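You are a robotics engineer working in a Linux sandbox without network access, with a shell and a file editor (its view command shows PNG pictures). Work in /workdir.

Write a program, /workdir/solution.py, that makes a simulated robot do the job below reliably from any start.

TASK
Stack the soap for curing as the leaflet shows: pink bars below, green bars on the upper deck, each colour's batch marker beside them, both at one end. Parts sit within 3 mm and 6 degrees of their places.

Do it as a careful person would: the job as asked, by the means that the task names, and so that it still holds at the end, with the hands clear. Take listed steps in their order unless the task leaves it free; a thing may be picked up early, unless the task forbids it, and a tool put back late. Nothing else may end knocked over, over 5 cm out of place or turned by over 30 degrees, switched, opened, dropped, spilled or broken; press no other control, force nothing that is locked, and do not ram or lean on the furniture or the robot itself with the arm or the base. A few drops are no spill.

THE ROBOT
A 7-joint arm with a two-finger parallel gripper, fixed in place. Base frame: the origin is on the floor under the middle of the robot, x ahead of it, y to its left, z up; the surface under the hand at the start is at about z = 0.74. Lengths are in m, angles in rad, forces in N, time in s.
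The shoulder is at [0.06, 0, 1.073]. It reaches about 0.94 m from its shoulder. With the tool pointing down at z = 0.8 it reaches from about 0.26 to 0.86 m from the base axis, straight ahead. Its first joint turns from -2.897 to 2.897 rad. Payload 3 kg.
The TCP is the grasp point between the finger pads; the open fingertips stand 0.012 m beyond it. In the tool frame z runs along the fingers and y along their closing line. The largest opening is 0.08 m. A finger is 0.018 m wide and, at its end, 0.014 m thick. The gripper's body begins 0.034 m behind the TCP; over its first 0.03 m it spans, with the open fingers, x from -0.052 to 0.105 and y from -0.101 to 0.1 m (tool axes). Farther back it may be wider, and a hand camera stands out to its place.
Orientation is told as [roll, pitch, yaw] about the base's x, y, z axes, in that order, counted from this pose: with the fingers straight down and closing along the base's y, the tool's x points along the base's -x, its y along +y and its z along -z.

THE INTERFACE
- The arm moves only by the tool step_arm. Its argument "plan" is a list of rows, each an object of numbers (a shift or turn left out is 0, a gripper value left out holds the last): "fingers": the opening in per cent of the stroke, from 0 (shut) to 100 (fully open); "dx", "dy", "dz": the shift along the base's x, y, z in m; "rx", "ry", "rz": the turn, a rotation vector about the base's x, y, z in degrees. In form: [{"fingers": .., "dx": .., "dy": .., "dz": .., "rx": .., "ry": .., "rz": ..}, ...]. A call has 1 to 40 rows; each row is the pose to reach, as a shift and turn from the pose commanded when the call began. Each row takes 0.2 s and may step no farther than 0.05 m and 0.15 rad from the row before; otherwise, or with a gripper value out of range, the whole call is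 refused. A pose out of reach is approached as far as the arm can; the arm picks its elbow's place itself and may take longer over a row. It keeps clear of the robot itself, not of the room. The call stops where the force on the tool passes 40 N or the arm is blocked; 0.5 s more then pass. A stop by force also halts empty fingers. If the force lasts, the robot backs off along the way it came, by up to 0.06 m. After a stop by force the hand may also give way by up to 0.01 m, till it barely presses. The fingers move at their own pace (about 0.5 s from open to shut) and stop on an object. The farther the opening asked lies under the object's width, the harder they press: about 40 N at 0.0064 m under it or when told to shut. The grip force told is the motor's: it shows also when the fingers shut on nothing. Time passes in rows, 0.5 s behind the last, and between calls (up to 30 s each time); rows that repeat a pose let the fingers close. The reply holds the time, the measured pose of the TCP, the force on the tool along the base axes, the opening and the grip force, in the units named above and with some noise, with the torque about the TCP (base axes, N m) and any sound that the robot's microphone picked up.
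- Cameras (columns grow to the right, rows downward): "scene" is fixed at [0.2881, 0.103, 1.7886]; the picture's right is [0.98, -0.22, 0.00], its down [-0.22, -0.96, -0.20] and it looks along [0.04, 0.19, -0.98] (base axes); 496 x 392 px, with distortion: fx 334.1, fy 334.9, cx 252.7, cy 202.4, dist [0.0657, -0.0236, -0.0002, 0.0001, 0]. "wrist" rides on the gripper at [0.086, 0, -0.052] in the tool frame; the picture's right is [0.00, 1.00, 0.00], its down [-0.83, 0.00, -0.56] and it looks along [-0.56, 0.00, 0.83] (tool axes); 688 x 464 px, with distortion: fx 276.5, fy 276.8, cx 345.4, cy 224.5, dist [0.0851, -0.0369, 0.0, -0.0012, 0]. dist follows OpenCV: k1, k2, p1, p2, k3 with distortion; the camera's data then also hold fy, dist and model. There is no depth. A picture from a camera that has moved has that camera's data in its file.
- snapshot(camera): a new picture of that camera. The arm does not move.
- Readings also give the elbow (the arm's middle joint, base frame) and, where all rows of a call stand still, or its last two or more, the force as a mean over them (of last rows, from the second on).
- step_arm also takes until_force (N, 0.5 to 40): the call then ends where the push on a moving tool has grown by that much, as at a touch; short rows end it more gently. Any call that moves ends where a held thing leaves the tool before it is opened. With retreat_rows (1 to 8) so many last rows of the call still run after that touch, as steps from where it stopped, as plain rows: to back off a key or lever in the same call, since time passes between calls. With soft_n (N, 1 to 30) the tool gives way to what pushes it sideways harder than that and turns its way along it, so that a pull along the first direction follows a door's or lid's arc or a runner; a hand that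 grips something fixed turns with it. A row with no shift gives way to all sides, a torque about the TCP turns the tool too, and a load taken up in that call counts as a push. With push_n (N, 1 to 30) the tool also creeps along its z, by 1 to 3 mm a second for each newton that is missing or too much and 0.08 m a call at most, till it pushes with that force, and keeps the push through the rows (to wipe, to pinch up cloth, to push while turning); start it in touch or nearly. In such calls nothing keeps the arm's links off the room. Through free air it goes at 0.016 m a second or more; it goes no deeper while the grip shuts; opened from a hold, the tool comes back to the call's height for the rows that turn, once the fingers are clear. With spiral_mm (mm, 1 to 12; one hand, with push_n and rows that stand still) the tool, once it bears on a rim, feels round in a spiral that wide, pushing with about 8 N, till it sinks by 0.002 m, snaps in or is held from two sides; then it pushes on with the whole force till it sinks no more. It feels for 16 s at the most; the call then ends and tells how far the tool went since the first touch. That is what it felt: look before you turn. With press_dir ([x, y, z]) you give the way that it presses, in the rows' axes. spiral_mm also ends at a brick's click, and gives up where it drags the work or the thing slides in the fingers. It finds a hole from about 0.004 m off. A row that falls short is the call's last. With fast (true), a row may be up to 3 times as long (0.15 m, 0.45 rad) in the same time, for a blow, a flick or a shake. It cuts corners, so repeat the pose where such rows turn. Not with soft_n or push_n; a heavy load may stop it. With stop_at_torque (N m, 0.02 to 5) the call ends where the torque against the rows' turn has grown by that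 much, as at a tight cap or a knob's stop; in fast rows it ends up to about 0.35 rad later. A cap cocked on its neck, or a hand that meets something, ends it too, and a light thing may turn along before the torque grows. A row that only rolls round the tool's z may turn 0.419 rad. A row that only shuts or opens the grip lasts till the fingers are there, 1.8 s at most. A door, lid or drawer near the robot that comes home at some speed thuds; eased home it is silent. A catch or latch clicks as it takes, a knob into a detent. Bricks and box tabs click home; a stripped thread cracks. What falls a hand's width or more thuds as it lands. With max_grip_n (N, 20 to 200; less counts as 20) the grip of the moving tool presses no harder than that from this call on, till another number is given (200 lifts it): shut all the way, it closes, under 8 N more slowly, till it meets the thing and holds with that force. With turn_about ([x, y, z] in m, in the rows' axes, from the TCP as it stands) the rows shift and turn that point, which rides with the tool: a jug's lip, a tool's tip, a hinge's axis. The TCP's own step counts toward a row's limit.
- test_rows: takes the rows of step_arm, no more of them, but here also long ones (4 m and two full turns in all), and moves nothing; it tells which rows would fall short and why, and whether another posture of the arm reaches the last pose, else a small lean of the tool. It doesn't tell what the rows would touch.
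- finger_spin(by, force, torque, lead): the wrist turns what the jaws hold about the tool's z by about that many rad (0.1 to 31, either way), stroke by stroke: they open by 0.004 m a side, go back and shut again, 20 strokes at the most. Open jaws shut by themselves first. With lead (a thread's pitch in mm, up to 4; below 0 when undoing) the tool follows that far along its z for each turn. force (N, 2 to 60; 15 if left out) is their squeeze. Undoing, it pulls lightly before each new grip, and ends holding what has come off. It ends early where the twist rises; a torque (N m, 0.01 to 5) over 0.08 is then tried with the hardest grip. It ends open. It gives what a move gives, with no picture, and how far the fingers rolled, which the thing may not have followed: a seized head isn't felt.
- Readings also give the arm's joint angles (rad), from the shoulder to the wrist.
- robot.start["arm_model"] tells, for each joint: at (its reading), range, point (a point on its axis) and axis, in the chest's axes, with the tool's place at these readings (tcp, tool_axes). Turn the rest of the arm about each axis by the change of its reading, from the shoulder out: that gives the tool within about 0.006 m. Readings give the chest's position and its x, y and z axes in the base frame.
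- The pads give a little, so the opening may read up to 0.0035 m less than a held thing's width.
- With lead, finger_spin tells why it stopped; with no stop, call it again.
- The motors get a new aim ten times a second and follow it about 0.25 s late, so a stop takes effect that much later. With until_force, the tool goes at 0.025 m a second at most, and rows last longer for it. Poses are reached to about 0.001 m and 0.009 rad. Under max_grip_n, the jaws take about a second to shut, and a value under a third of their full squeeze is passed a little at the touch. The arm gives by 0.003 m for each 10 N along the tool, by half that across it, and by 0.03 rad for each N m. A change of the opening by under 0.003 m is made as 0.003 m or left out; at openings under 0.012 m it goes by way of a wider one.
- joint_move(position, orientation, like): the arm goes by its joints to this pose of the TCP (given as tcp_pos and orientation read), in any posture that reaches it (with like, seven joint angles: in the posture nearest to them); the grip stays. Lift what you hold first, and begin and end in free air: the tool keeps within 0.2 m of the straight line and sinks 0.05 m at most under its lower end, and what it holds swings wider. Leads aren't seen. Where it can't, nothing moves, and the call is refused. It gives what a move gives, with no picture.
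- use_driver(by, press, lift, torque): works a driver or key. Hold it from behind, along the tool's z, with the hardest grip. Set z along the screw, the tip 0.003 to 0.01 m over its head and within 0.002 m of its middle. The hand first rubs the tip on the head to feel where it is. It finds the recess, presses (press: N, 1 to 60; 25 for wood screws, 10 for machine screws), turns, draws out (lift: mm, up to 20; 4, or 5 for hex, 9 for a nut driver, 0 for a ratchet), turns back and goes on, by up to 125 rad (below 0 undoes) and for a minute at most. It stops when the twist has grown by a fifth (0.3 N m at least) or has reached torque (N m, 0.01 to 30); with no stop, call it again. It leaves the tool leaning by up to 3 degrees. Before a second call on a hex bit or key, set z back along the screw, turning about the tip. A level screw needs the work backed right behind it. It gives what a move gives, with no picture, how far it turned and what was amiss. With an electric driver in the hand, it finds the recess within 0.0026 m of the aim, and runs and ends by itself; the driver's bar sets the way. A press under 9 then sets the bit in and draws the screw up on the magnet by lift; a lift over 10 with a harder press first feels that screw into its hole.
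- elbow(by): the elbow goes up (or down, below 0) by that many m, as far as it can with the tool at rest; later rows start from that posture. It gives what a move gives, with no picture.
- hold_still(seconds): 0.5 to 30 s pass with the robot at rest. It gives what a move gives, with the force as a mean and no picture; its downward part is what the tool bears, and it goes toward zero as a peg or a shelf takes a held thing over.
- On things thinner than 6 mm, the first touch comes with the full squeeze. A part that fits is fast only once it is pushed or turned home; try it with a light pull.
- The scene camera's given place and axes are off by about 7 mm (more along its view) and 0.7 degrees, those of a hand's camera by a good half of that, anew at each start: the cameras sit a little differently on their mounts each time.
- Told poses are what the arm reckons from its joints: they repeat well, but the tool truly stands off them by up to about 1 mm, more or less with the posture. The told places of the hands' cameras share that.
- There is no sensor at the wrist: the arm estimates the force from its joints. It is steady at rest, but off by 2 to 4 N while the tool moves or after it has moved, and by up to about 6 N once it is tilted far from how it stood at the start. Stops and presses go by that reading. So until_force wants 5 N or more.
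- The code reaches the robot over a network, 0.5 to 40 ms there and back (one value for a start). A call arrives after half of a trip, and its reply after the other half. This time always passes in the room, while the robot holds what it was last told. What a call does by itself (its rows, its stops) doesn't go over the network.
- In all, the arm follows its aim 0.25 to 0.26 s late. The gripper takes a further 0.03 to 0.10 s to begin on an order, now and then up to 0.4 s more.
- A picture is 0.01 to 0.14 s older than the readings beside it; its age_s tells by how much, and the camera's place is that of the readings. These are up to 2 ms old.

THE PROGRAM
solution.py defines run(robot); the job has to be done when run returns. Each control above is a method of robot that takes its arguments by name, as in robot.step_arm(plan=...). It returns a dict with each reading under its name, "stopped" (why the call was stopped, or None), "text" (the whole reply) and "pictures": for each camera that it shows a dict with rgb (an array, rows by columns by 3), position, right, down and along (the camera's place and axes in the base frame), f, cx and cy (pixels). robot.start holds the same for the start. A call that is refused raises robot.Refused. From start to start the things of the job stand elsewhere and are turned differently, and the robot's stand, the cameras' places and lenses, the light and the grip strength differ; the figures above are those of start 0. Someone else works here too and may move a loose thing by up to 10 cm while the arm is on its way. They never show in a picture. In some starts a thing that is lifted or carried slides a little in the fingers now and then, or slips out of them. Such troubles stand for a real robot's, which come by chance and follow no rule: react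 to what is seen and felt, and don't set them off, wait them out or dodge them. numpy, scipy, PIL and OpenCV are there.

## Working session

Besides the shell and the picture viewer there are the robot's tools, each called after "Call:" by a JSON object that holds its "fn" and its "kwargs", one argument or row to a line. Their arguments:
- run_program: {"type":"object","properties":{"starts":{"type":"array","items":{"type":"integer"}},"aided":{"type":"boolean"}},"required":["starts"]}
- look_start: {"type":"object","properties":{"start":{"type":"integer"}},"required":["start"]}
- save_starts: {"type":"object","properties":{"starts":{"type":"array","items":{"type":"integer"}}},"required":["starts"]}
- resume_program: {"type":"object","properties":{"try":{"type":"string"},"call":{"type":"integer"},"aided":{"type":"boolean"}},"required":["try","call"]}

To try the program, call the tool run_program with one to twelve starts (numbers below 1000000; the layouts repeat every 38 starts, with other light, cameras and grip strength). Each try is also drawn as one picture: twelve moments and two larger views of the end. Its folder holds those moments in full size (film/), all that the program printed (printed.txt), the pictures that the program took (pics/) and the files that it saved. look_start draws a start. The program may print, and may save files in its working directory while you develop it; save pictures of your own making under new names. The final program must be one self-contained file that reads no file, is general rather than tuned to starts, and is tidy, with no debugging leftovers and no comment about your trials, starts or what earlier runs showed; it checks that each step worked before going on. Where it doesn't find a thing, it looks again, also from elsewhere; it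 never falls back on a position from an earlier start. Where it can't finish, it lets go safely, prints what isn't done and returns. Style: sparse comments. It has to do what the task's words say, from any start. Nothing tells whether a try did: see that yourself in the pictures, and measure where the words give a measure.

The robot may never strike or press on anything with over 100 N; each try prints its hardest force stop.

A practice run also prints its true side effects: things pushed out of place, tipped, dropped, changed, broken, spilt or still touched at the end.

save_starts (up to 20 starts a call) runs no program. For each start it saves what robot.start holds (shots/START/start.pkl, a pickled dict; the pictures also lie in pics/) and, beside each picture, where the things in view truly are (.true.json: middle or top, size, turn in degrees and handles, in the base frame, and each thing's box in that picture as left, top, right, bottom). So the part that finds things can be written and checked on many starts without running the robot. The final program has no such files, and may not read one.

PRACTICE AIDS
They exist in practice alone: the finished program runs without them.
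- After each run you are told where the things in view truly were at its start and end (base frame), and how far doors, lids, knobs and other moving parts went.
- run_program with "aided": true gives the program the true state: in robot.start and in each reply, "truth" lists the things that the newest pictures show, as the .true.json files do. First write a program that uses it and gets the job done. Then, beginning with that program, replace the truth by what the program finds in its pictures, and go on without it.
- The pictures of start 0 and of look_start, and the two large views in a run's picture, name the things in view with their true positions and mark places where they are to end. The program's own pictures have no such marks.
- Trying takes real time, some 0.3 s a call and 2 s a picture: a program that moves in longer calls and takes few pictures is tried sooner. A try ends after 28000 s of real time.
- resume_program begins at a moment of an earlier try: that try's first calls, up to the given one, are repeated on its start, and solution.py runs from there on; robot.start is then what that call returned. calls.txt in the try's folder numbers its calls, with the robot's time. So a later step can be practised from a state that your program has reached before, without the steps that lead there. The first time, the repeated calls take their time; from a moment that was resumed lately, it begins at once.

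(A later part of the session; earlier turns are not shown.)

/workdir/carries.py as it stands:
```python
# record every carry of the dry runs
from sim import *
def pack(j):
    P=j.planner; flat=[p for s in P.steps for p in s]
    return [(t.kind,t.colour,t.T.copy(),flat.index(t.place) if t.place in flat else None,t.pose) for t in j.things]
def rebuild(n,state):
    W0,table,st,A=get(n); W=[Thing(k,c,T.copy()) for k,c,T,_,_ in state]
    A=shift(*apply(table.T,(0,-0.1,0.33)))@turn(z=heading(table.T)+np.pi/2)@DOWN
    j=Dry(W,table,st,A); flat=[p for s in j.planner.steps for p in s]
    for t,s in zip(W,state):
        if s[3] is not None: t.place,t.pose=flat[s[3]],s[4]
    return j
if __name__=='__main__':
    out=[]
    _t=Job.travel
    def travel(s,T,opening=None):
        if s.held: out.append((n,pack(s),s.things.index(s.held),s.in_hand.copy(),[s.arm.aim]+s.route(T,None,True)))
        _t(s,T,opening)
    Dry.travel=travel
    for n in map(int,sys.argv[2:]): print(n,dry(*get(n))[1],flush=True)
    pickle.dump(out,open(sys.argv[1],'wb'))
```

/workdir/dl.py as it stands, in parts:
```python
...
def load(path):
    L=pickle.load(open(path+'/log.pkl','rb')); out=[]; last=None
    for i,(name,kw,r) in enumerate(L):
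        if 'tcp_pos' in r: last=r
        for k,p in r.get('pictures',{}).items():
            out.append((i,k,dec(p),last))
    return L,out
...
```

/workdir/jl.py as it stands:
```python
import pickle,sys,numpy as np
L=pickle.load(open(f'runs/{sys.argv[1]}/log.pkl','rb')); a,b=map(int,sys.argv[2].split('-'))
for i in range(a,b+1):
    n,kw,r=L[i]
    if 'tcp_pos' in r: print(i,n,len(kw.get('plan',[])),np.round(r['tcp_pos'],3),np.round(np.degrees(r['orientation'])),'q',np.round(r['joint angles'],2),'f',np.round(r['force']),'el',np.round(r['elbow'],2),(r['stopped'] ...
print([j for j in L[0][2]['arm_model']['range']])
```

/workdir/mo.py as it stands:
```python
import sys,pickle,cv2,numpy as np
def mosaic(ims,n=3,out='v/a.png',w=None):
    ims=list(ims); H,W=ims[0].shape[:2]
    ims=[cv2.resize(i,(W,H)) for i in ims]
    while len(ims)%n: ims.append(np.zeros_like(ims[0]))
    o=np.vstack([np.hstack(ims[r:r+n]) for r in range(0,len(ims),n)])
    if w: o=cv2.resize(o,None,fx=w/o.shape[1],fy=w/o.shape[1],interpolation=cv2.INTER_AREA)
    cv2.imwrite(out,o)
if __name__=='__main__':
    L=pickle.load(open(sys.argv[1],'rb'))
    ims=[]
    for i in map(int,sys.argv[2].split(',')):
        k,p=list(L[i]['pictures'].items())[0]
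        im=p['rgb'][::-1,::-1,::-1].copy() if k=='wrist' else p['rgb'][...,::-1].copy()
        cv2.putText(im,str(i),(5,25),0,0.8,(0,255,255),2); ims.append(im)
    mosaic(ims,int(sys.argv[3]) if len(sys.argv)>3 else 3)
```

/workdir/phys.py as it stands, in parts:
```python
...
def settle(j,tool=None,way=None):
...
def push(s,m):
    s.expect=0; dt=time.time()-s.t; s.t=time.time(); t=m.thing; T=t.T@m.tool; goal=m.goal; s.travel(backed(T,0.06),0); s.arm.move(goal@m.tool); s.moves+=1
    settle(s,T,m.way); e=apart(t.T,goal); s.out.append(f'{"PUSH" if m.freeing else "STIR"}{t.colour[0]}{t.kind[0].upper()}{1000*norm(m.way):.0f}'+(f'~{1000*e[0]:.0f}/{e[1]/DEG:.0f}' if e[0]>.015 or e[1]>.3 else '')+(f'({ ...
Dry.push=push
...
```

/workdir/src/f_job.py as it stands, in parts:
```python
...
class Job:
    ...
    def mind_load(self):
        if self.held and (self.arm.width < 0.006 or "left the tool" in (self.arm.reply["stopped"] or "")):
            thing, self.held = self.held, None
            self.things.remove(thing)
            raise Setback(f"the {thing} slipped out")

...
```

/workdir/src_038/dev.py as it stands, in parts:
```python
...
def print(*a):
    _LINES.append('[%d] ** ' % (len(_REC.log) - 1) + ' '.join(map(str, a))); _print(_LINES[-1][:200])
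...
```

```bash
cd /workdir; for d in runs/*; do if [ -f $d/log.txt ] && ! grep -q DROP $d/log.txt; then s=$(grep -o "Setback: the [a-z ]* slipped out" $d/log.txt | sed 's/Setback: the //; s/ slipped out//' | tr '\n' ',' ); if [ -n "$s" ]; then echo "$d $s $(tail -1 $d/log.txt | cut -c1-80)"; fi; fi; done; ls runs | wc -l
```

```text
runs/014_start47 pink bar,post, [277] ** Not finished: there is no room or reach for moving the post.
runs/014_start53 green bar, [327] ** The stack is complete.
runs/014_start57 pink bar,green bar,green bar, [494] ** The stack is complete.
runs/016_start76 green bar,green bar, [421] ** The stack is complete.
runs/016_start79 green bar,green bar, [378] ** The stack is complete.
runs/016_start80 green bar, [338] ** The stack is complete.
runs/017_start82 green bar,green bar, [480] ** The stack is complete.
runs/020_start117 pink bar,post,green bar, [452] ** The stack is complete.
runs/020_start123 green bar, [372] ** The stack is complete.
runs/020_start124 pink bar,green bar, [336] ** The stack is complete.
runs/020_start86 green bar, [415] ** Not finished: too many setbacks.
runs/021_start86 green bar, [146] ** The stack is complete.
runs/024_start154 pink bar,green bar,green bar, [404] ** The stack is complete.
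runs/030_start160 pink bar, [140] ** Not finished: there is no room or reach for moving the pink bar.
runs/030_start190 green bar, [389] ** The stack is complete.
runs/030_start271 green marker, [280] ** Not finished: can't find the green marker.
runs/030_start308 pink bar,green bar, [373] ** The stack is complete.
runs/030_start350 pink bar, [354] ** The stack is complete.
runs/032_start20 pink bar, [359] ** The stack is complete.
runs/032_start24 pink bar,pink bar,green bar, [472] ** The stack is complete.
runs/032_start27 green bar, [402] ** The stack is complete.
runs/032_start28 green bar,green bar, [432] ** The stack is complete.
runs/032_start29 green bar, [363] ** The stack is complete.
runs/038_start60 pink bar,green bar,green bar, [574] ** Not finished: there is no room or reach for moving the green bar.
runs/038_start65 pink bar,pink bar, [454] ** The stack is complete.
runs/038_start66 green bar,green bar, [445] ** The stack is complete.
runs/038_start69 deck, [320] ** The stack is complete.
142
```

```bash
cd /workdir; python ends.py 038; cat ends.py
```

```text
# the last wrist pictures of tries
import sys,glob,cv2,numpy as np
from mo import mosaic
ims=[]
for d in sorted(glob.glob(f'runs/{sys.argv[1]}_start*'),key=lambda d:int(d.split('start')[1])):
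    f=sorted(glob.glob(d+'/pics/*wrist.png'))[-2]; im=cv2.imread(f)[::-1,::-1][60:,60:-60].copy(); im=cv2.resize(im,(480,340),interpolation=cv2.INTER_AREA); cv2.putText(im,d.split('start')[1],(5,25),0,0.8,(0,255,255),2); ims.append(im)
mosaic(ims,4)
```

View /workdir/v/a.png

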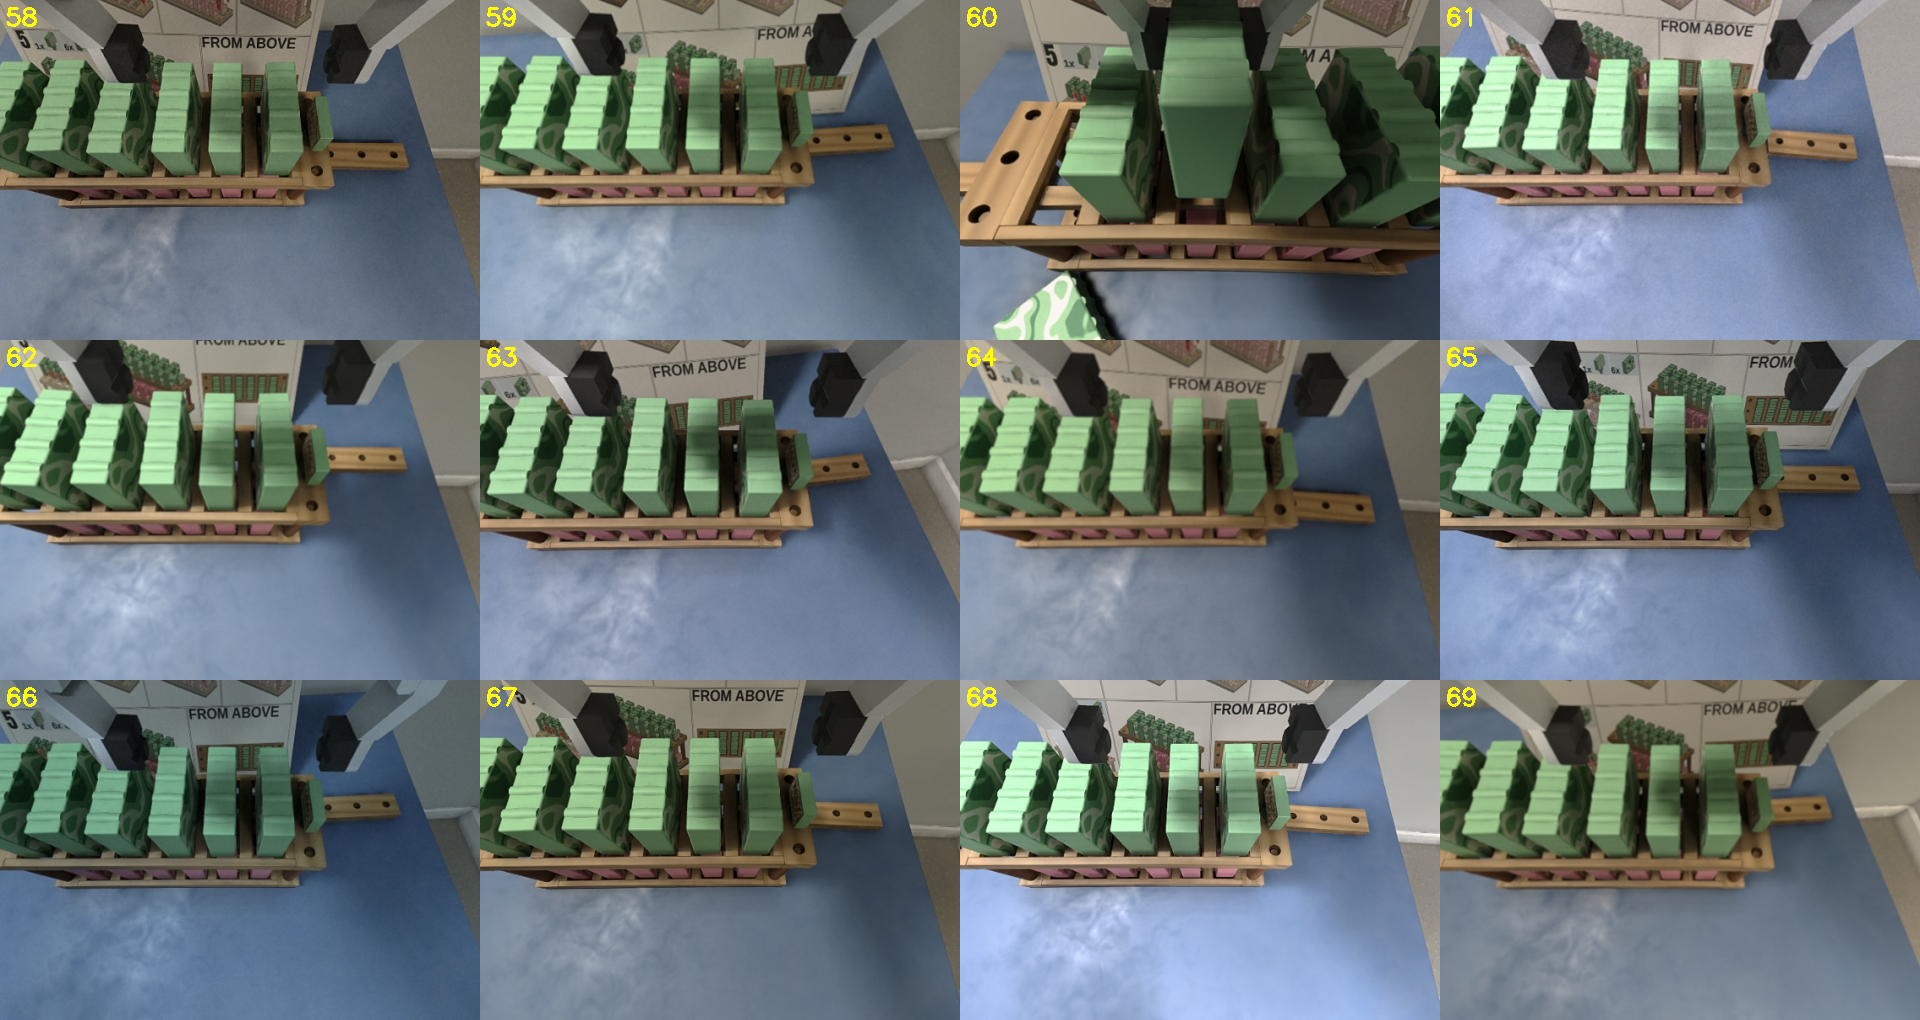

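```bash
cd /workdir; cp rec.txt rec_old.txt; awk '{print $1,$3}' rec_old.txt | sort | uniq -c; awk '{print $1,$3}' rec_bar1.txt | sort | uniq -c; grep False rec_bar1.txt | cut -c1-160; python - <<'E'
import pickle,collections
D=pickle.load(open('/workdir/drops.pkl','rb')); print(collections.Counter(k[0] for k in D))
E
python - <<'E'
s=open('/workdir/phys.py').read()
s=s.replace("    settle(s,T,m.way); e=","    if t.flat: t.T=goal; settle(s)\n    else: settle(s,T,m.way)\n    e=")
open('/workdir/phys.py','w').write(s)
E
cat drop.py | head -50
```

```text
      8 bar False
    115 bar True
      7 deck False
     17 deck True
     27 marker False
     33 marker True
      8 post False
     52 post True
      7 bar False
     36 bar True
bar 50 False L15 g at [-133   57   28] z=[-0.9  0.   0.5] 1mv 8s gB5/15,15 FAIL green bar
bar 77 False L15 g at [-94  63  46] z=[ 0.8 -0.5  0.4] 1mv 6s gB5/15,15 FAIL green bar
bar 82 False L19 g at [-199  -16   45] z=[ 0.2 -0.2  0.9] 0mv 8s FAIL green bar
bar 93 False L19 g at [-185   59   52] z=[ 0.6  0.7 -0.5] 3mv 9s gB gB gB5/15,15 FAIL green bar
bar 66 False L18 g at [ 198 -171   26] z=[ 0.9 -0.1  0.3] 15mv 37s P D gM gB gB gB gB gB FAIL LOOP
bar 96 False L14 g at [118  57  49] z=[0.6 0.1 0.8] 2mv 9s gB gB5/15,15 FAIL green bar
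bar 108 False L17 p at [ 94 -31  56] z=[0.4 0.  0.9] 0mv 33s FAIL pink bar
Counter({'bar': 120, 'post': 60, 'marker': 60, 'deck': 24})
# drop a carried thing in a small physics model made of my own shapes
from sim import *
import mujoco
C=pickle.load(open('c0.pkl','rb'))+pickle.load(open('c1.pkl','rb'))
def quat(T): x,y,z,w=Rotation.from_matrix(T[:3,:3]).as_quat(); return f'{w} {x} {y} {z}'
def vec(v): return ' '.join(map(str,v))
def geoms(kind):
    B=lambda b:f'<geom type="box" pos="{vec(b.mean(1))}" size="{vec((b[:,1]-b[:,0])/2)}"/>'
    Cy=lambda r,a,b:f'<geom type="cylinder" pos="0 0 {(a+b)/2}" size="{r} {(b-a)/2}" condim="6"/>'
    if kind=='bar': return B(np.array([both(.013),both(.044),(0,.066)]))
    if kind=='post': return Cy(.009,.013,.108)+Cy(.0045,0,.121)
    if kind=='marker': return B(SHAPES[kind].boxes[0])+Cy(.009,.013,.021)+Cy(.0045,0,.013)
    if kind=='leaflet': return '<geom type="mesh" mesh="leaf"/>'
    return ''.join(B(b) for b in SHAPES[kind].boxes)
def drop(seed,kind):
    rng=np.random.default_rng(seed); CC=[c for c in C if c[1][c[2]][0]==kind]
    w=np.array([len(c[4]) for c in CC],float); n,state,h,H,rows=CC[rng.choice(len(CC),p=w/w.sum())]
    table=get(n)[1]; k=rng.integers(0,len(rows)-3); T=rows[k]@H; v=(rows[k+1][:3,3]-rows[k][:3,3])/0.2
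    state=[list(s) for s in state]; state[h][2:4]=T,None
    free=[i for i,s in enumerate(state) if s[0]=='bar' or i==h]
    xml=f'<mujoco><option timestep="0.001" cone="elliptic" impratio="3"/><default><geom friction="0.7 0.005 0.0003" solref="0.005 0.8" density="900"/></default><asset><mesh name="leaf" vertex="{vec(SHAPES["leaflet"].solids[0].corners.ravel())}"/></asset><worldbody><geom type="plane" size="3 3 1"/>'
    xml+=f'<body pos="{vec(table.T[:3,3])}" quat="{quat(table.T)}"><geom type="box" pos="0 0 -0.02" size="{vec(table.half)} 0.02"/></body>'
    for i,s in enumerate(state): xml+=f'<body pos="{vec(s[2][:3,3])}" quat="{quat(s[2])}">'+'<freejoint/>'*(i in free)+geoms(s[0])+'</body>'
    m=mujoco.MjModel.from_xml_string(xml+'</worldbody></mujoco>'); d=mujoco.MjData(m); a=6*free.index(h)
    om=rng.normal(0,0.5,3)+rows[k][:3,1]*rng.normal(0,1.5)+rotvec(rows[k+1]@inv(rows[k]))/0.2
    d.qvel[a:a+3]=v-np.cross(om,T[:3,:3]@SHAPES[kind].centre); d.qvel[a+3:a+6]=om@T[:3,:3]
    mujoco.mj_step(m,d,2500)
    for q,i in zip(d.qpos.reshape(-1,7),free):
        P=shift(*q[:3]); P[:3,:3]=Rotation.from_quat(q[[4,5,6,3]]).as_matrix(); dd,aa=apart(P,state[i][2])
        if i==h or dd>0.004 or aa>0.1:
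            if state[i][0]=='post': P=P@turn(z=np.arctan2(P[2,1],P[2,0])+np.pi)
            state[i][2:4]=P,None
    return n,state,h
if __name__=='__main__':
    out={}
    for kind,N in (('bar',120),('post',60),('marker',60),('deck',24)):
        for s in range(N): out[kind,s]=drop(s,kind)
        R=[out[kind,s] for s in range(N)]; T=np.array([st[h][2] for n,st,h in R]); low=np.array([apply(t,SHAPES[kind].cloud)[:,2].min() for t in T])
        ax=abs(T[:,2,:3]); print(kind,'floor',(low<0.5).sum(),'upright',(T[:,2,2]>.99).sum(),'upside',(T[:,2,2]<-.99).sum(),'flat',(ax[:,0]>.99).sum(),'on end',(ax[:,1]>.99).sum(),'tilted',(ax.max(1)<.99).sum(),'raised',(low>TABLE+.004).sum(),flush=True)
    pickle.dump(out,open('drops.pkl','wb'))
```

```bash
cd /workdir; python jl.py 038_start60 400-414; export OMP_NUM_THREADS=1 OPENBLAS_NUM_THREADS=1; (timeout 3000 python rec.py bar:0-120 > rec.out 2>&1 &) ; sleep 1
```

```text
401 elbow 0 [0.338 0.259 0.922] [  0.  -0. 135.] q [ 1.12 -0.25 -0.4   2.77 -0.17  0.61 -1.48] f [ 0. -0.  0.] el [ 0.09 -0.02  1.4 ]  
402 step_arm 14 [0.337 0.32  0.922] [  -0.   -0. -135.] q [ 1.36 -0.13 -0.52  2.64 -0.1   0.62 -3.  ] f [ 0. -0.  0.] el [0.11 0.02 1.4 ]  
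404 step_arm 20 [0.299 0.281 0.922] [ -0. -12.  80.] q [ 1.06 -0.33 -0.23  2.93  0.1   0.35 -0.66] f [2. 1. 0.] el [ 0.06 -0.03  1.4 ]  
405 step_arm 9 [0.289 0.272 0.872] [ -1. -15.  45.] q [ 0.63 -0.15  0.26  3.02 -0.04  0.01  0.15] f [ 0. -1.  0.] el [0.07 0.04 1.4 ]  
407 step_arm 4 [0.291 0.272 0.808] [ -1. -15.  45.] q [-0.81 -0.5   2.05  2.74  1.83  0.3  -1.24] f [ 1. -0. -0.] el [-0.02  0.18  1.33]  
408 step_arm 1 [0.291 0.272 0.808] [ -1. -15.  45.] q [-0.81 -0.51  2.05  2.74  1.83  0.3  -1.24] f [ 0. -1. -0.] el [-0.02  0.18  1.33]  
409 step_arm 2 [0.291 0.273 0.832] [ -1. -15.  45.] q [-0.72 -0.35  1.94  2.79  1.63  0.19 -1.1 ] f [ 1. -1. -4.] el [0.01 0.15 1.36]  
410 elbow 0 [0.291 0.272 0.832] [ -1. -15.  45.] q [-1.26 -0.16  2.45  2.78  1.57 -0.01 -1.14] f [ 1. -1. -3.] el [0.08 0.12 1.37]  
411 step_arm 20 [0.27  0.28  0.853] [ -0.  55. 115.] q [-0.78 -0.58  2.07  2.47 -0.17  1.1  -0.7 ] f [0. 0. 1.] el [-0.03  0.2   1.32]  
412 step_arm 2 [0.269 0.28  0.87 ] [ -0.  55. 115.] q [-0.74 -0.54  2.01  2.48 -0.2   1.14 -0.69] f [ 0.  1. -0.] el [-0.03  0.18  1.33]  
413 elbow 0 [0.269 0.28  0.87 ] [ -0.  55. 115.] q [-1.04 -0.34  2.29  2.46 -0.42  1.21 -0.51] f [-1.  1.  0.] el [0.03 0.17 1.35]  
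414 step_arm 17 [0.159 0.4   1.032] [ 0. 12. 45.] q [-1.04  0.36  2.36  2.43 -0.14  1.16  0.67] f [ 0.  0. -1.] el [ 0.14 -0.02  1.39]  
[[-2.86234, 2.86234], [-1.72788, 1.72788], [-2.86234, 2.86234], [0.10472, 3.03687], [-2.86234, 2.86234], [-0.57596, 3.12414], [-3.64774, 2.07694]]
```

```bash
cd /workdir; cat src/b_find.py src/b_fit.py; sed -n 312,440p src/a_base.py
```

```text
# ---------------------------------------------------------------- finding the racks

def table_centre(views):
    for view in views:
        v, u = np.nonzero(cv2.erode((view.like["blue"] * view.free > 0.8).astype(np.uint8), np.ones((3, 3))))
        if len(u) > 500:
            points = view.on_level(np.c_[u, v], TABLE)
            points = points[norm(points[:, :2]) < 1.15]
            if len(points) > 500:
                return np.mean(np.percentile(points, [5, 95], axis=0), 0)
    return None


def best_matches(image, grid, template, half, yaws, count, apart):
    """Best places (score, x, y, yaw) of a pattern, given as a function of x and y, in a level map."""
    cell = grid[0, 1, 0] - grid[0, 0, 0]
    patch = level_grid((0, 0), half, 0, cell)
    scores = np.array([cv2.filter2D(image, -1, template(*apply(turn(z=-yaw), patch).transpose(2, 0, 1)[:2]).astype(np.float32),
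                                    borderType=cv2.BORDER_CONSTANT) for yaw in yaws])
    best, which, found = scores.max(0), scores.argmax(0), []
    for _ in range(count):
        i = np.unravel_index(best.argmax(), best.shape)
        found.append((best[i], *grid[i][:2], yaws[which[i]]))
        best[norm(grid - grid[i]) < apart] = -1
    return found


def rack_pattern(x, y):
    inside = (abs(x) < 0.172) & (abs(y) < 0.055)
    slot = abs(x[..., None] - SLOTS).min(-1) < 0.0135
    gaps = slot & ((abs(y) < 0.015) | (abs(abs(y) - 0.04) < 0.005))
    wood = inside & ~(slot & (abs(y) < 0.047) & (abs(abs(y) - 0.025) > 0.006))
    around = (abs(x) < 0.19) & (abs(y) < 0.073) & ((abs(x) > 0.177) | (abs(y) > 0.061))
    return wood / wood.sum() - 0.6 * gaps / gaps.sum() - 0.4 * around / around.sum()


def find_racks(view, centre, away):
    """The base and the deck on the table, with y pointing roughly along `away`, or None."""
    grid = level_grid(centre, 0.45, TABLE + 0.02, 0.003)
    uv = view.project(grid)
    lit = view.like["wood"] * ramp(view.rgb[..., 0].astype(np.float32), 35, 70)
    found = best_matches(sample(lit, uv), grid, rack_pattern, 0.205, np.arange(0, 180, 2) * DEG, 2, 0.105)
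    if found[1][0] < 0.3:
        return None
    poses, blue = [], []
    for _, x, y, yaw in found:
        T = shift(x, y, TABLE) @ turn(z=yaw)
        poses.append(T if T[:2, 1] @ away[:2] > 0 else T @ turn(z=np.pi))
        gaps = np.array([(s + a, b, 0.004) for s in SLOTS for a in (-0.008, 0, 0.008) for b in np.arange(-0.012, 0.013, 0.004)])
        blue.append(sample(view.like["blue"], view.project(apply(T, gaps))).mean())
    k = int(np.argmin(blue))
    return Thing("base", "wood", poses[k] @ shift(z=BASE_HEIGHT)), Thing("deck", "wood", poses[1 - k] @ shift(z=DECK_HEIGHT))


def find_hole(view, point, reach):
    """The pixel of a dark round hole near a point on a level face, or None."""
    sight = view.eye - point
    grid = level_grid(point, reach + 0.008, point[2], 0.0004)
    uv = view.project(grid)
    if sight[2] < 0.45 * norm(sight) or sample(view.free, uv)[::8, ::8].mean() < 0.9:
        return None
    red = sample(view.rgb, uv, cv2.INTER_CUBIC)[..., 0]
    closed = cv2.morphologyEx(red, cv2.MORPH_CLOSE, cv2.getStructuringElement(cv2.MORPH_ELLIPSE, (37, 37)))
    _, _, stats, centres = cv2.connectedComponentsWithStats((red < 0.57 * closed - 2).astype(np.uint8))
    for (left, top, w, h, area), middle in zip(stats[1:], centres[1:]):
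        offset = (middle - len(grid) // 2) * 0.0004
        whole = min(left, top) > 0 and max(left + w, top + h) < len(grid)
        if whole and 380 < area < 800 and abs(w - h) < 5 and 0.7 < area / (w * h) < 0.88 and norm(offset) < reach:
            return view.project(point + np.append(offset, 0))
    return None


def calibrate(views, racks):
    """Fits the hand camera's mounting error and the racks' poses to their holes. Returns the error as a pose."""
    starts = [r.T for r in racks]

    def use(x):
        for view in views:
            view.T = view.told @ step(x[:6])
        for r, T, d in zip(racks, starts, x[6:].reshape(-1, 3)):
            r.T = T @ shift(d[0], d[1]) @ turn(z=d[2])
        return np.vstack([apply(r.T, HOLES) for r in racks])

    def errors(x):
        holes = use(x)
        return np.concatenate([view.project(holes[k]) - uv for view, k, uv in seen] + [x[:3] / 0.01, x[3:6] / 0.02])

    x = np.zeros(6 + 3 * len(racks))
    for reach in (0.016, 0.007, 0.004):
        holes = use(x)
        seen = [(view, k, uv) for view in views for k, hole in enumerate(holes)
                for uv in [find_hole(view, hole, reach)] if uv is not None]
        if len(seen) < 16:
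            return None
        x = least_squares(errors, x, loss="cauchy" if reach < 0.01 else "soft_l1", f_scale=0.5, x_scale=0.001).x
    return step(x[:6]) if np.median(abs(errors(x))) < 0.5 else None


# ---------------------------------------------------------------- fitting shapes to pictures

def seen_edges(view, thing, others):
    """A thing's visible edge points: places, pixels, inward normals there, how squarely each shows, silhouette flags."""
    points, along, inward, rim = thing.shape.outline(apply(inv(thing.T), view.eye))
    keep = view.sees(apply(thing.T, points), [thing, *others])
    points, along, inward, rim = points[keep], along[keep], inward[keep], rim[keep]
    uv, ahead, inside = (view.project(apply(thing.T, points + d)) for d in (0, 1e-4 * along, 1e-3 * inward))
    length = norm(ahead - uv) + 1e-9
    normal = (ahead - uv)[:, ::-1] * (1, -1) / length[:, None]
    normal *= np.where(((inside - uv) * normal).sum(1) < 0, -1, 1)[:, None]
    return points, uv, normal, length * norm(apply(thing.T, points) - view.eye) / (1e-4 * view.f[0]), rim


def edge_matches(view, thing, others, reach):
    """Pairs a thing's visible edge points with colour edges: points, normals, matched pixels, weights, silhouette flags."""
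    points, uv, normal, square, rim = seen_edges(view, thing, others)
    if len(points) < 6:
        return None
    if not len(thing.shape.holes):
        rim = rim & np.isinf(thing.entry(view.eye, view.rays(uv - 1.5 * normal)))
    pixels = np.maximum(1.2, reach * view.f[0] / norm(apply(thing.T, points) - view.eye))[:, None]
    s = np.arange(-np.ceil(pixels.max()) - 2.5, np.ceil(pixels.max()) + 2.6, 0.5)
    line = uv[:, None] + s[:, None] * normal[:, None]
    colour, like, free = sample(view.smooth, line, cv2.INTER_CUBIC), view.edge_likeness(thing, points, line), sample(view.frame, line)
    change = norm(colour[:, 2:] - colour[:, :-2])
    here, before, after = change[:, 3:-3], change[:, 2:-4], change[:, 4:-2]
    inner, outer, s = like[:, 8:], like[:, :-8], s[4:-4]
    fits = np.where(rim[:, None], (0.1 + inner) * (1 - 0.6 * outer), 0.4 * np.minimum(inner, outer))
    strength = np.minimum(here / (colour[:, 4:-4].mean(-1) + 25), 0.45) * fits * (here >= before) * (here > after)
    strength *= (abs(s) <= pixels + 0.3) * (free[:, 4:-4] > 0.99)
    rows = np.arange(len(uv))
    best = rows, (strength * np.exp(-0.7 * (s / pixels) ** 2)).argmax(1)
    offset = s[best[1]] + 0.25 * np.clip((after[best] - before[best]) / (2 * here[best] - before[best] - after[best] + 1e-6), -1, 1)
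    weight = ramp(strength[best], 0.01, 0.12) * ramp(square, 0.2, 0.5)
    return points, normal, uv + offset[:, None] * normal, weight, rim & (square > 0.4)


def fit(thing, views, others, freedom, reaches=(0.004, 0.002, 0.001), frame=None):
    """Moves a thing onto its edges in the pictures and returns the share of its outline that meets an edge.

    `freedom` tells how far it may plausibly shift and turn along the axes of `frame` (default: level, at its middle).
    """
    frame = shift(*thing.centre) if frame is None else frame
    local, freedom = inv(frame) @ thing.T, np.array(freedom, float)
    axes = np.diag(freedom)[freedom > 0]
    x = np.zeros(len(axes))

    def errors(x):
        T = frame @ step(x @ axes) @ local
        return np.concatenate([((view.project(apply(T, m[0])) - m[2]) * m[1]).sum(1) for view, m in matches])

    for reach in reaches:
        matches = [(view, m) for view in views for m in [edge_matches(view, thing, others, reach)] if m]
        if not matches:
            return 0.0
        weight, rim = (np.concatenate([m[k] for _, m in matches]) for k in (3, 4))
        pixel = np.concatenate([np.full(len(m[0]), norm(thing.centre - view.eye) / view.f[0]) for view, m in matches])
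        now = errors(x)
        J = np.array([(errors(x + d) - now) / 1e-3 for d in 1e-3 * np.eye(len(x))]).reshape(len(x), len(now)).T
        start, left = x, now
        for width in (0.6, 0.4, 0.25, 0.25):
            w = 0.25 * weight / (1 + (left / np.maximum(0.5, width * reach / pixel)) ** 2) ** 2
            x = start - np.linalg.solve(J.T @ (w[:, None] * J) + np.eye(len(x)), J.T @ (w * now) + start)
            left = now + J @ (x - start)
        thing.T = frame @ step(x @ axes) @ local
    met = ramp(weight, 0, 0.5) * (abs(left) < np.maximum(0.9, 0.0006 / pixel))
    return met @ rim / (rim.sum() + 5)


def refit(thing, views, others, freedom, offsets, frame=None):
    """Like `fit`, but from several offsets along the axes of `frame`, keeping the best."""
    frame = shift(*thing.centre) if frame is None else frame
    tries = [thing.at(frame @ step(d) @ inv(frame) @ thing.T) for d in offsets]
    supports = [fit(t, views, others, freedom, frame=frame) for t in tries]
    k = int(np.argmax(supports))
    thing.T = tries[k].T
    return supports[k]


def evidence(thing, view):
    """How many pixels of a held thing's outline speak for its pose, by edge and by colour, and how many there are."""
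    points, uv, normal, square, rim = seen_edges(view, thing, [])
    if len(points) < 6:
        return 0.0, 1.0
    line = uv[:, None] + np.arange(-5, 6)[:, None] * normal[:, None]
    rim = rim & np.isinf(thing.entry(view.eye, view.rays(line[:, 3])))
    on_body = np.isfinite(thing.shape.solids[0].entry(apply(inv(thing.T), view.eye), view.rays(line[:, 7]) @ thing.T[:3, :3]))
    colour = sample(view.smooth, line, cv2.INTER_CUBIC)
    change = norm(colour[:, 2:] - colour[:, :-2]) / (colour[:, 1:-1].mean(-1) + 25)
    edge = ramp(change[:, 3:6].max(1) - 0.5 * np.minimum(change[:, 1], change[:, 7]), 0.03, 0.15)
    inner, outer = view.likeness(thing, line[:, 8:]).mean(1), sample(view.like[thing.colour], line[:, :3]).mean(1)
    votes = np.where(rim, edge - 0.5 + on_body * (inner - 0.5) - 0.5 * outer, 0.4 * (edge - 0.3))
    length = thing.shape.spacing * square * view.f[0] / norm(apply(thing.T, points) - view.eye)
    return votes @ length, rim @ length + 1


# The evidence per pixel of outline from which a pose in the hand is believed, and from which the search ends.
BELIEF = {"bar": (0.65, 0.8), "marker": (0.5, 0.8), "post": (0.45, 0.6), "deck": (0.25, 0.4)}


def find_slide(thing, view):
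    """The pose to which a thing has slid and turned from where it was gripped, and whether the picture bears that out."""
    down = -view.tool[2, :3]
    frame = view.tool @ turn(y=np.arctan2(down[0], down[2]))
    pads = apply(view.tool, box_points([(both(0.009), (y, y), (-0.007, 0.012)) for y in both(view.opening / 2)], 0.003))
    dangling, marker = thing.kind == "post" and view.opening < 0.013, thing.kind == "marker"
    rolling = dangling or marker and view.opening > 0.044
    loose = np.array([0.003, 0.0007, 0.01, 0.05 if rolling else 0.005, 0.06, 0.05 if marker else 0.003])
    stiff, free = loose * (0.1, 1, 1, 0.1, 0.1, 1), loose * (2, 1, 1, 1, 2.5, 1)
    fair, plain = BELIEF[thing.kind]

    def attempt(offset, freedom=loose):
        trial = thing.at(frame @ step(offset) @ inv(frame) @ thing.T)
        fit(trial, [view], [], freedom, (0.006, 0.003, 0.002, 0.001) if freedom is free else (0.004, 0.002, 0.001), frame)
        change = inv(frame) @ trial.T @ inv(thing.T) @ frame
        d = np.r_[change[:3, 3], rotvec(change)]
        votes, length = evidence(trial, view)
        oddness = 3000 * abs(d[0] - d[2] * d[4] / 2) + 20 * ramp(abs(d[4]), 0, 2 * DEG) + 40 * abs(d[4])
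        oddness *= 3 if thing.kind == "post" and not dangling else 1
        oddness += 8 * (d[2] > 0.0022) + 3000 * max(0, -d[2] - 0.002) + 150 * marker * norm(d[3::2])
        oddness += 1e5 * max(0, abs(trial.distance(pads).min() + 0.001) - 0.0015)
        return votes - oddness, votes / length, d

    slides, rng = np.arange(0, 0.046, 0.003), np.random.default_rng(0)
    scatter = np.array([0.012, 0, 0.012, 0.1 * rolling, 0.25, 0.1 * marker])
    tries = [attempt((0, 0, z, 0, 0, 0), stiff) for z in slides]
    first = tries[0]
    tries += [attempt((z * a / 2, 0, z, 0, a, 0)) for z in slides[::2] for a in np.array(either(*range(3, 50, 7))) * DEG]
    for scale, count, freedom in ((1.3, 40, free), (1, 20, free), (0.5, 15, loose), (0.25, 15, loose)):
        tries.sort(key=lambda t: -t[0])
        if tries[0][1] > plain and not dangling:
            break
        tries += [attempt(t[2] + rng.normal(0, scale * scatter), freedom) for t in tries[:6] for _ in range(count)]
    score, support, d = max(tries, key=lambda t: t[0])
    if abs(d[0]) < 0.004 and norm(d[3:5]) < 3.5 * DEG and not dangling:
        # Changes too small to tell are left out.
        d = attempt(d * (0, 0, 1, 0, 0, 1), stiff)[2]
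        d *= abs(d) > (np.inf, np.inf, 0.0022, np.inf, np.inf, DEG)
    log("load", thing, first=first[1], sup=support, gain=score - first[0], d=1000 * d[:3], r=d[3:] / DEG, n=len(tries))
    return frame @ step(d) @ inv(frame) @ thing.T, support > fair


def ridge_evidence(bar, views, others):
    """Positive if the outline of a bar's top shows the ridges, negative if it is straight."""
    ys, zs, evidence = np.arange(-0.0395, 0.04, 0.001), np.arange(0.062, 0.0711, 0.00025), 0.0
    for view, x in itertools.product(views, (-0.013, 0.013)):
        sheet = apply(bar.T, [[(x, y, z) for y in ys] for z in zs])
        uv = view.project(sheet)
        free = view.sees(sheet[-1], others) & np.isinf(bar.entry(view.eye, sheet[-1] - view.eye)) & (sheet[-1, :, 2] > TABLE + 0.005)
        if free.mean() > 0.8:
            colours = sample(view.smooth, uv, cv2.INTER_CUBIC)
            heights = zs[2:-2][norm(colours[4:] - colours[:-4]).argmax(0)].reshape(4, 20)
            left, crest, right = (np.median(heights[:, k:k + 4], 1) for k in (0, 8, 16))
            rise = crest - (left + right) / 2
            bumps = (abs(left - right) < 0.0008) * (abs(rise - 0.0012) < 0.0018) * (2 * ramp(rise, 0.0002, 0.0009) - 1)
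            across, along = uv[-1, 40] - uv[0, 40], uv[0, 41] - uv[0, 39]
            evidence += ramp(abs(np.linalg.det([across, along])) / norm(along), 3.5, 6) * bumps.mean()
    return evidence


def right_way_up(bar, views, others):
    """A bar's pose, turned over if its ridges are on the other side."""
    other = bar.at(bar.T @ shift(z=0.066) @ turn(y=np.pi))
    fit(other, views, others, ON_TABLE, (0.002, 0.001))
    log("ridges", bar, a=ridge_evidence(bar, views, others), b=ridge_evidence(other, views, others))
    return max(bar, other, key=lambda t: ridge_evidence(t, views, others) + 0.3 * t.upright).T


def filling(thing, views, others):
    """How much of a thing shows its colour where it should, and how much of it is in view (1 for a whole view)."""
    points = apply(thing.T, thing.shape.body)
    values = [view.likeness(thing, view.project(points[view.sees(points, others, thing.entry(view.eye, points - view.eye))]))
              for view in views]
    values = np.concatenate(values)
    return values.sum() / max(len(values), 1), len(values) / len(points)


ON_TABLE = (0.01, 0.01, 0, 0, 0, 0.2)
LOOSE = (0.01, 0.01, 0.01, 0.2, 0.2, 0.2)
NUDGES = 0.003 * np.array([(x, y, 0, 0, 0, 0) for x, y in ((0, 0), (1, 0), (-1, 0), (0, 1), (0, -1))])
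        ((0.02, 0.08), both(0.008), (-0.120, -0.060)), (both(0.05), both(0.05), (-0.300, -0.105)),
        (both(0.045), both(0.095), (-0.165, -0.130))])


# ---------------------------------------------------------------- pictures

def chroma(rgb):
    log = np.log(cv2.GaussianBlur(rgb.astype(np.float32), (0, 0), 0.8) + 6)
    return np.stack([log[..., 0] - log[..., 1], log[..., 2] - log[..., 1]], -1)


def colour_cast(picture):
    values = chroma(picture["rgb"])[picture["rgb"][..., 1] > 50]
    cast = np.array([0.03, -0.08])
    for reach in (0.16, 0.1):
        cast = np.median(np.vstack([values[norm(values - cast) < reach], cast]), 0)
    return cast.astype(np.float32)


class View:
    """A picture with its camera model, the likeness of each pixel to each colour, and the fingers in it."""

    # hue and half its width in degrees, and the saturations between which the likeness rises
    COLOURS = {"pink": (14, 32, 0.09, 0.19), "green": (-140, 38, 0.07, 0.16), "blue": (128, 30, 0.07, 0.16),
               "wood": (-57, 22, 0.15, 0.26), "brown": (-43, 19, 0.24, 0.36)}

    def __init__(self, picture, cast, fix=np.eye(4), tool=None, opening=None):
        self.rgb = picture["rgb"]
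        self.smooth = cv2.GaussianBlur(self.rgb, (0, 0), 0.6)
        u, _, vt = np.linalg.svd(np.array([picture["right"], picture["down"], picture["along"]]).T)
        self.told = shift(*picture["position"])
        self.told[:3, :3] = u @ vt
        self.T = self.told @ fix
        self.f = np.array([picture["f"], picture.get("fy", picture["f"])])
        self.c = np.array([picture["cx"], picture["cy"]])
        self.dist = np.array(picture.get("dist", np.zeros(5)), float)
        self.size = np.array(self.rgb.shape[1::-1])
        self.tool, self.opening = tool, opening
        raw = chroma(self.rgb)
        self.like = self.classify(raw - cast, self.COLOURS)
        self.like["brown"] *= ramp((raw - cast) @ np.float32([1, 0.55]), 0.08, 0.14)
        # Overexposure washes out both the colour and the cast.
        glare = ramp(self.smooth.max(-1).astype(np.float32), 200, 232)
        for name, like in self.classify(2.2 * raw, ("pink", "green")).items():
            self.like[name] = np.maximum(self.like[name], glare * like)
        coloured = np.max([self.like[name] for name in ("pink", "green", "wood")], 0)
        self.like["glare"] = ramp(np.sort(self.smooth)[..., 1].astype(np.float32), 232, 246) * (1 - coloured)
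        self.like["white"] = ramp(norm(raw - cast), 0.2, 0.11) * ramp(self.smooth[..., 1].astype(np.float32), 25, 45)
        self.like["dark"] = ramp(self.smooth.max(-1).astype(np.float32), 42, 26) * (1 - self.like["blue"])
        self.frame = np.ones(self.rgb.shape[:2], np.uint8)
        self.frame[-16:] = tool is None
        self.free = self.frame.copy()
        if tool is not None:
            for solid in finger_solids(opening):
                self.paint(self.free, apply(tool, solid.corners), 0)

    def classify(self, c, names):
        hue, saturation = np.degrees(np.arctan2(c[..., 1], c[..., 0])), norm(c)
        return {name: ramp(abs((hue - h + 180) % 360 - 180), w + 6, w - 6) * ramp(saturation, low, high)
                for name in names for h, w, low, high in [self.COLOURS[name]]}

    @property
    def eye(self):
        return self.T[:3, 3]

    def project(self, points):
        q = (np.asarray(points) - self.eye) @ self.T[:3, :3]
        z = np.maximum(q[..., 2], 1e-4)
        x, y = q[..., 0] / z, q[..., 1] / z
        r = np.minimum(x * x + y * y, 2.6)
        k1, k2, p1, p2, k3 = self.dist
        g = 1 + r * (k1 + r * (k2 + r * k3))
        xc, yc = np.clip(x, -2, 2), np.clip(y, -2, 2)
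        uv = np.stack([x * g + 2 * p1 * xc * yc + p2 * (r + 2 * xc * xc), y * g + p1 * (r + 2 * yc * yc) + 2 * p2 * xc * yc], -1)
        return np.clip(uv * self.f + self.c, -2e4, 2e4)

    def rays(self, uv):
        camera = np.array([[self.f[0], 0, self.c[0]], [0, self.f[1], self.c[1]], [0, 0, 1]])
        xy = cv2.undistortPoints(np.array(uv, float).reshape(-1, 1, 2), camera, self.dist)[:, 0]
        return np.c_[xy, np.ones(len(xy))] @ self.T[:3, :3].T

    def on_level(self, uv, z):
        rays = self.rays(uv)
        return self.eye + rays * ((z - self.eye[2]) / np.minimum(rays[:, 2:], -0.02))

    def paint(self, image, points, value):
        hull = cv2.convexHull(np.round(self.project(points)).astype(np.int32))
        cv2.fillConvexPoly(image, hull, value)

    def hide(self, thing):
        for solid, image in itertools.product(thing.shape.solids, (self.free, self.frame)):
            self.paint(image, apply(thing.T, solid.swollen), 0)

    def likeness(self, thing, uv):
        own = sample(self.like[thing.colour], uv)
        also = {"marker": {"white": 0.7}, "post": {"wood": 0.3, "dark": 0.5}}.get(thing.kind, {})
        also["glare"] = 0 if thing.colour in ("blue", "brown") else 0.8
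        return np.max([own] + [weight * sample(self.like[name], uv) for name, weight in also.items()], 0)

    def edge_likeness(self, thing, points, lines):
        """The likeness along lines of pixels across a thing's edge points; pegs are of bare wood."""
        peg = (abs(points[:, 2] - PEG - POST_BODY / 2) > POST_BODY / 2 + 1e-4) & (thing.kind in ("marker", "post"))
        return np.where(peg[:, None], sample(self.like["wood"], lines), self.likeness(thing, lines))

    def sees(self, points, things, depth=None):
        """Which points lie in the picture with nothing before them (or before `depth` along their rays)."""
        uv, local = self.project(points), apply(inv(self.tool), points)
        held = (abs(local[:, 1]) < self.opening / 2 + 0.002) & (local[:, 2] < 0.03) | (local[:, 0] > 0.011)
        keep = np.where(held, sample(self.frame, uv), sample(self.free, uv)) > 0.99
        rays = points[keep] - self.eye
        first = np.min([t.entry(self.eye, rays) for t in things] + [np.full(len(rays), np.inf)], 0)
        keep[keep] = first > (1 if depth is None else depth[keep]) - 0.0008 / norm(rays)
        return keep


def sample(image, uv, method=cv2.INTER_LINEAR):
    if not uv.size:
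        return np.zeros(uv.shape[:-1] + image.shape[2:], np.float32)
    grid = np.asarray(uv, np.float32).reshape(-1, uv.shape[-2], 2)
    out = cv2.remap(image, grid, None, method, borderMode=cv2.BORDER_CONSTANT, borderValue=0)
    return out.reshape(uv.shape[:-1] + image.shape[2:]).astype(np.float32)


def level_grid(centre, half, z, cell):
    a = np.arange(-round(half / cell), round(half / cell) + 1) * cell
    x, y = np.meshgrid(centre[0] + a, centre[1] + a)
    return np.stack([x, y, np.full(x.shape, z)], -1)
```

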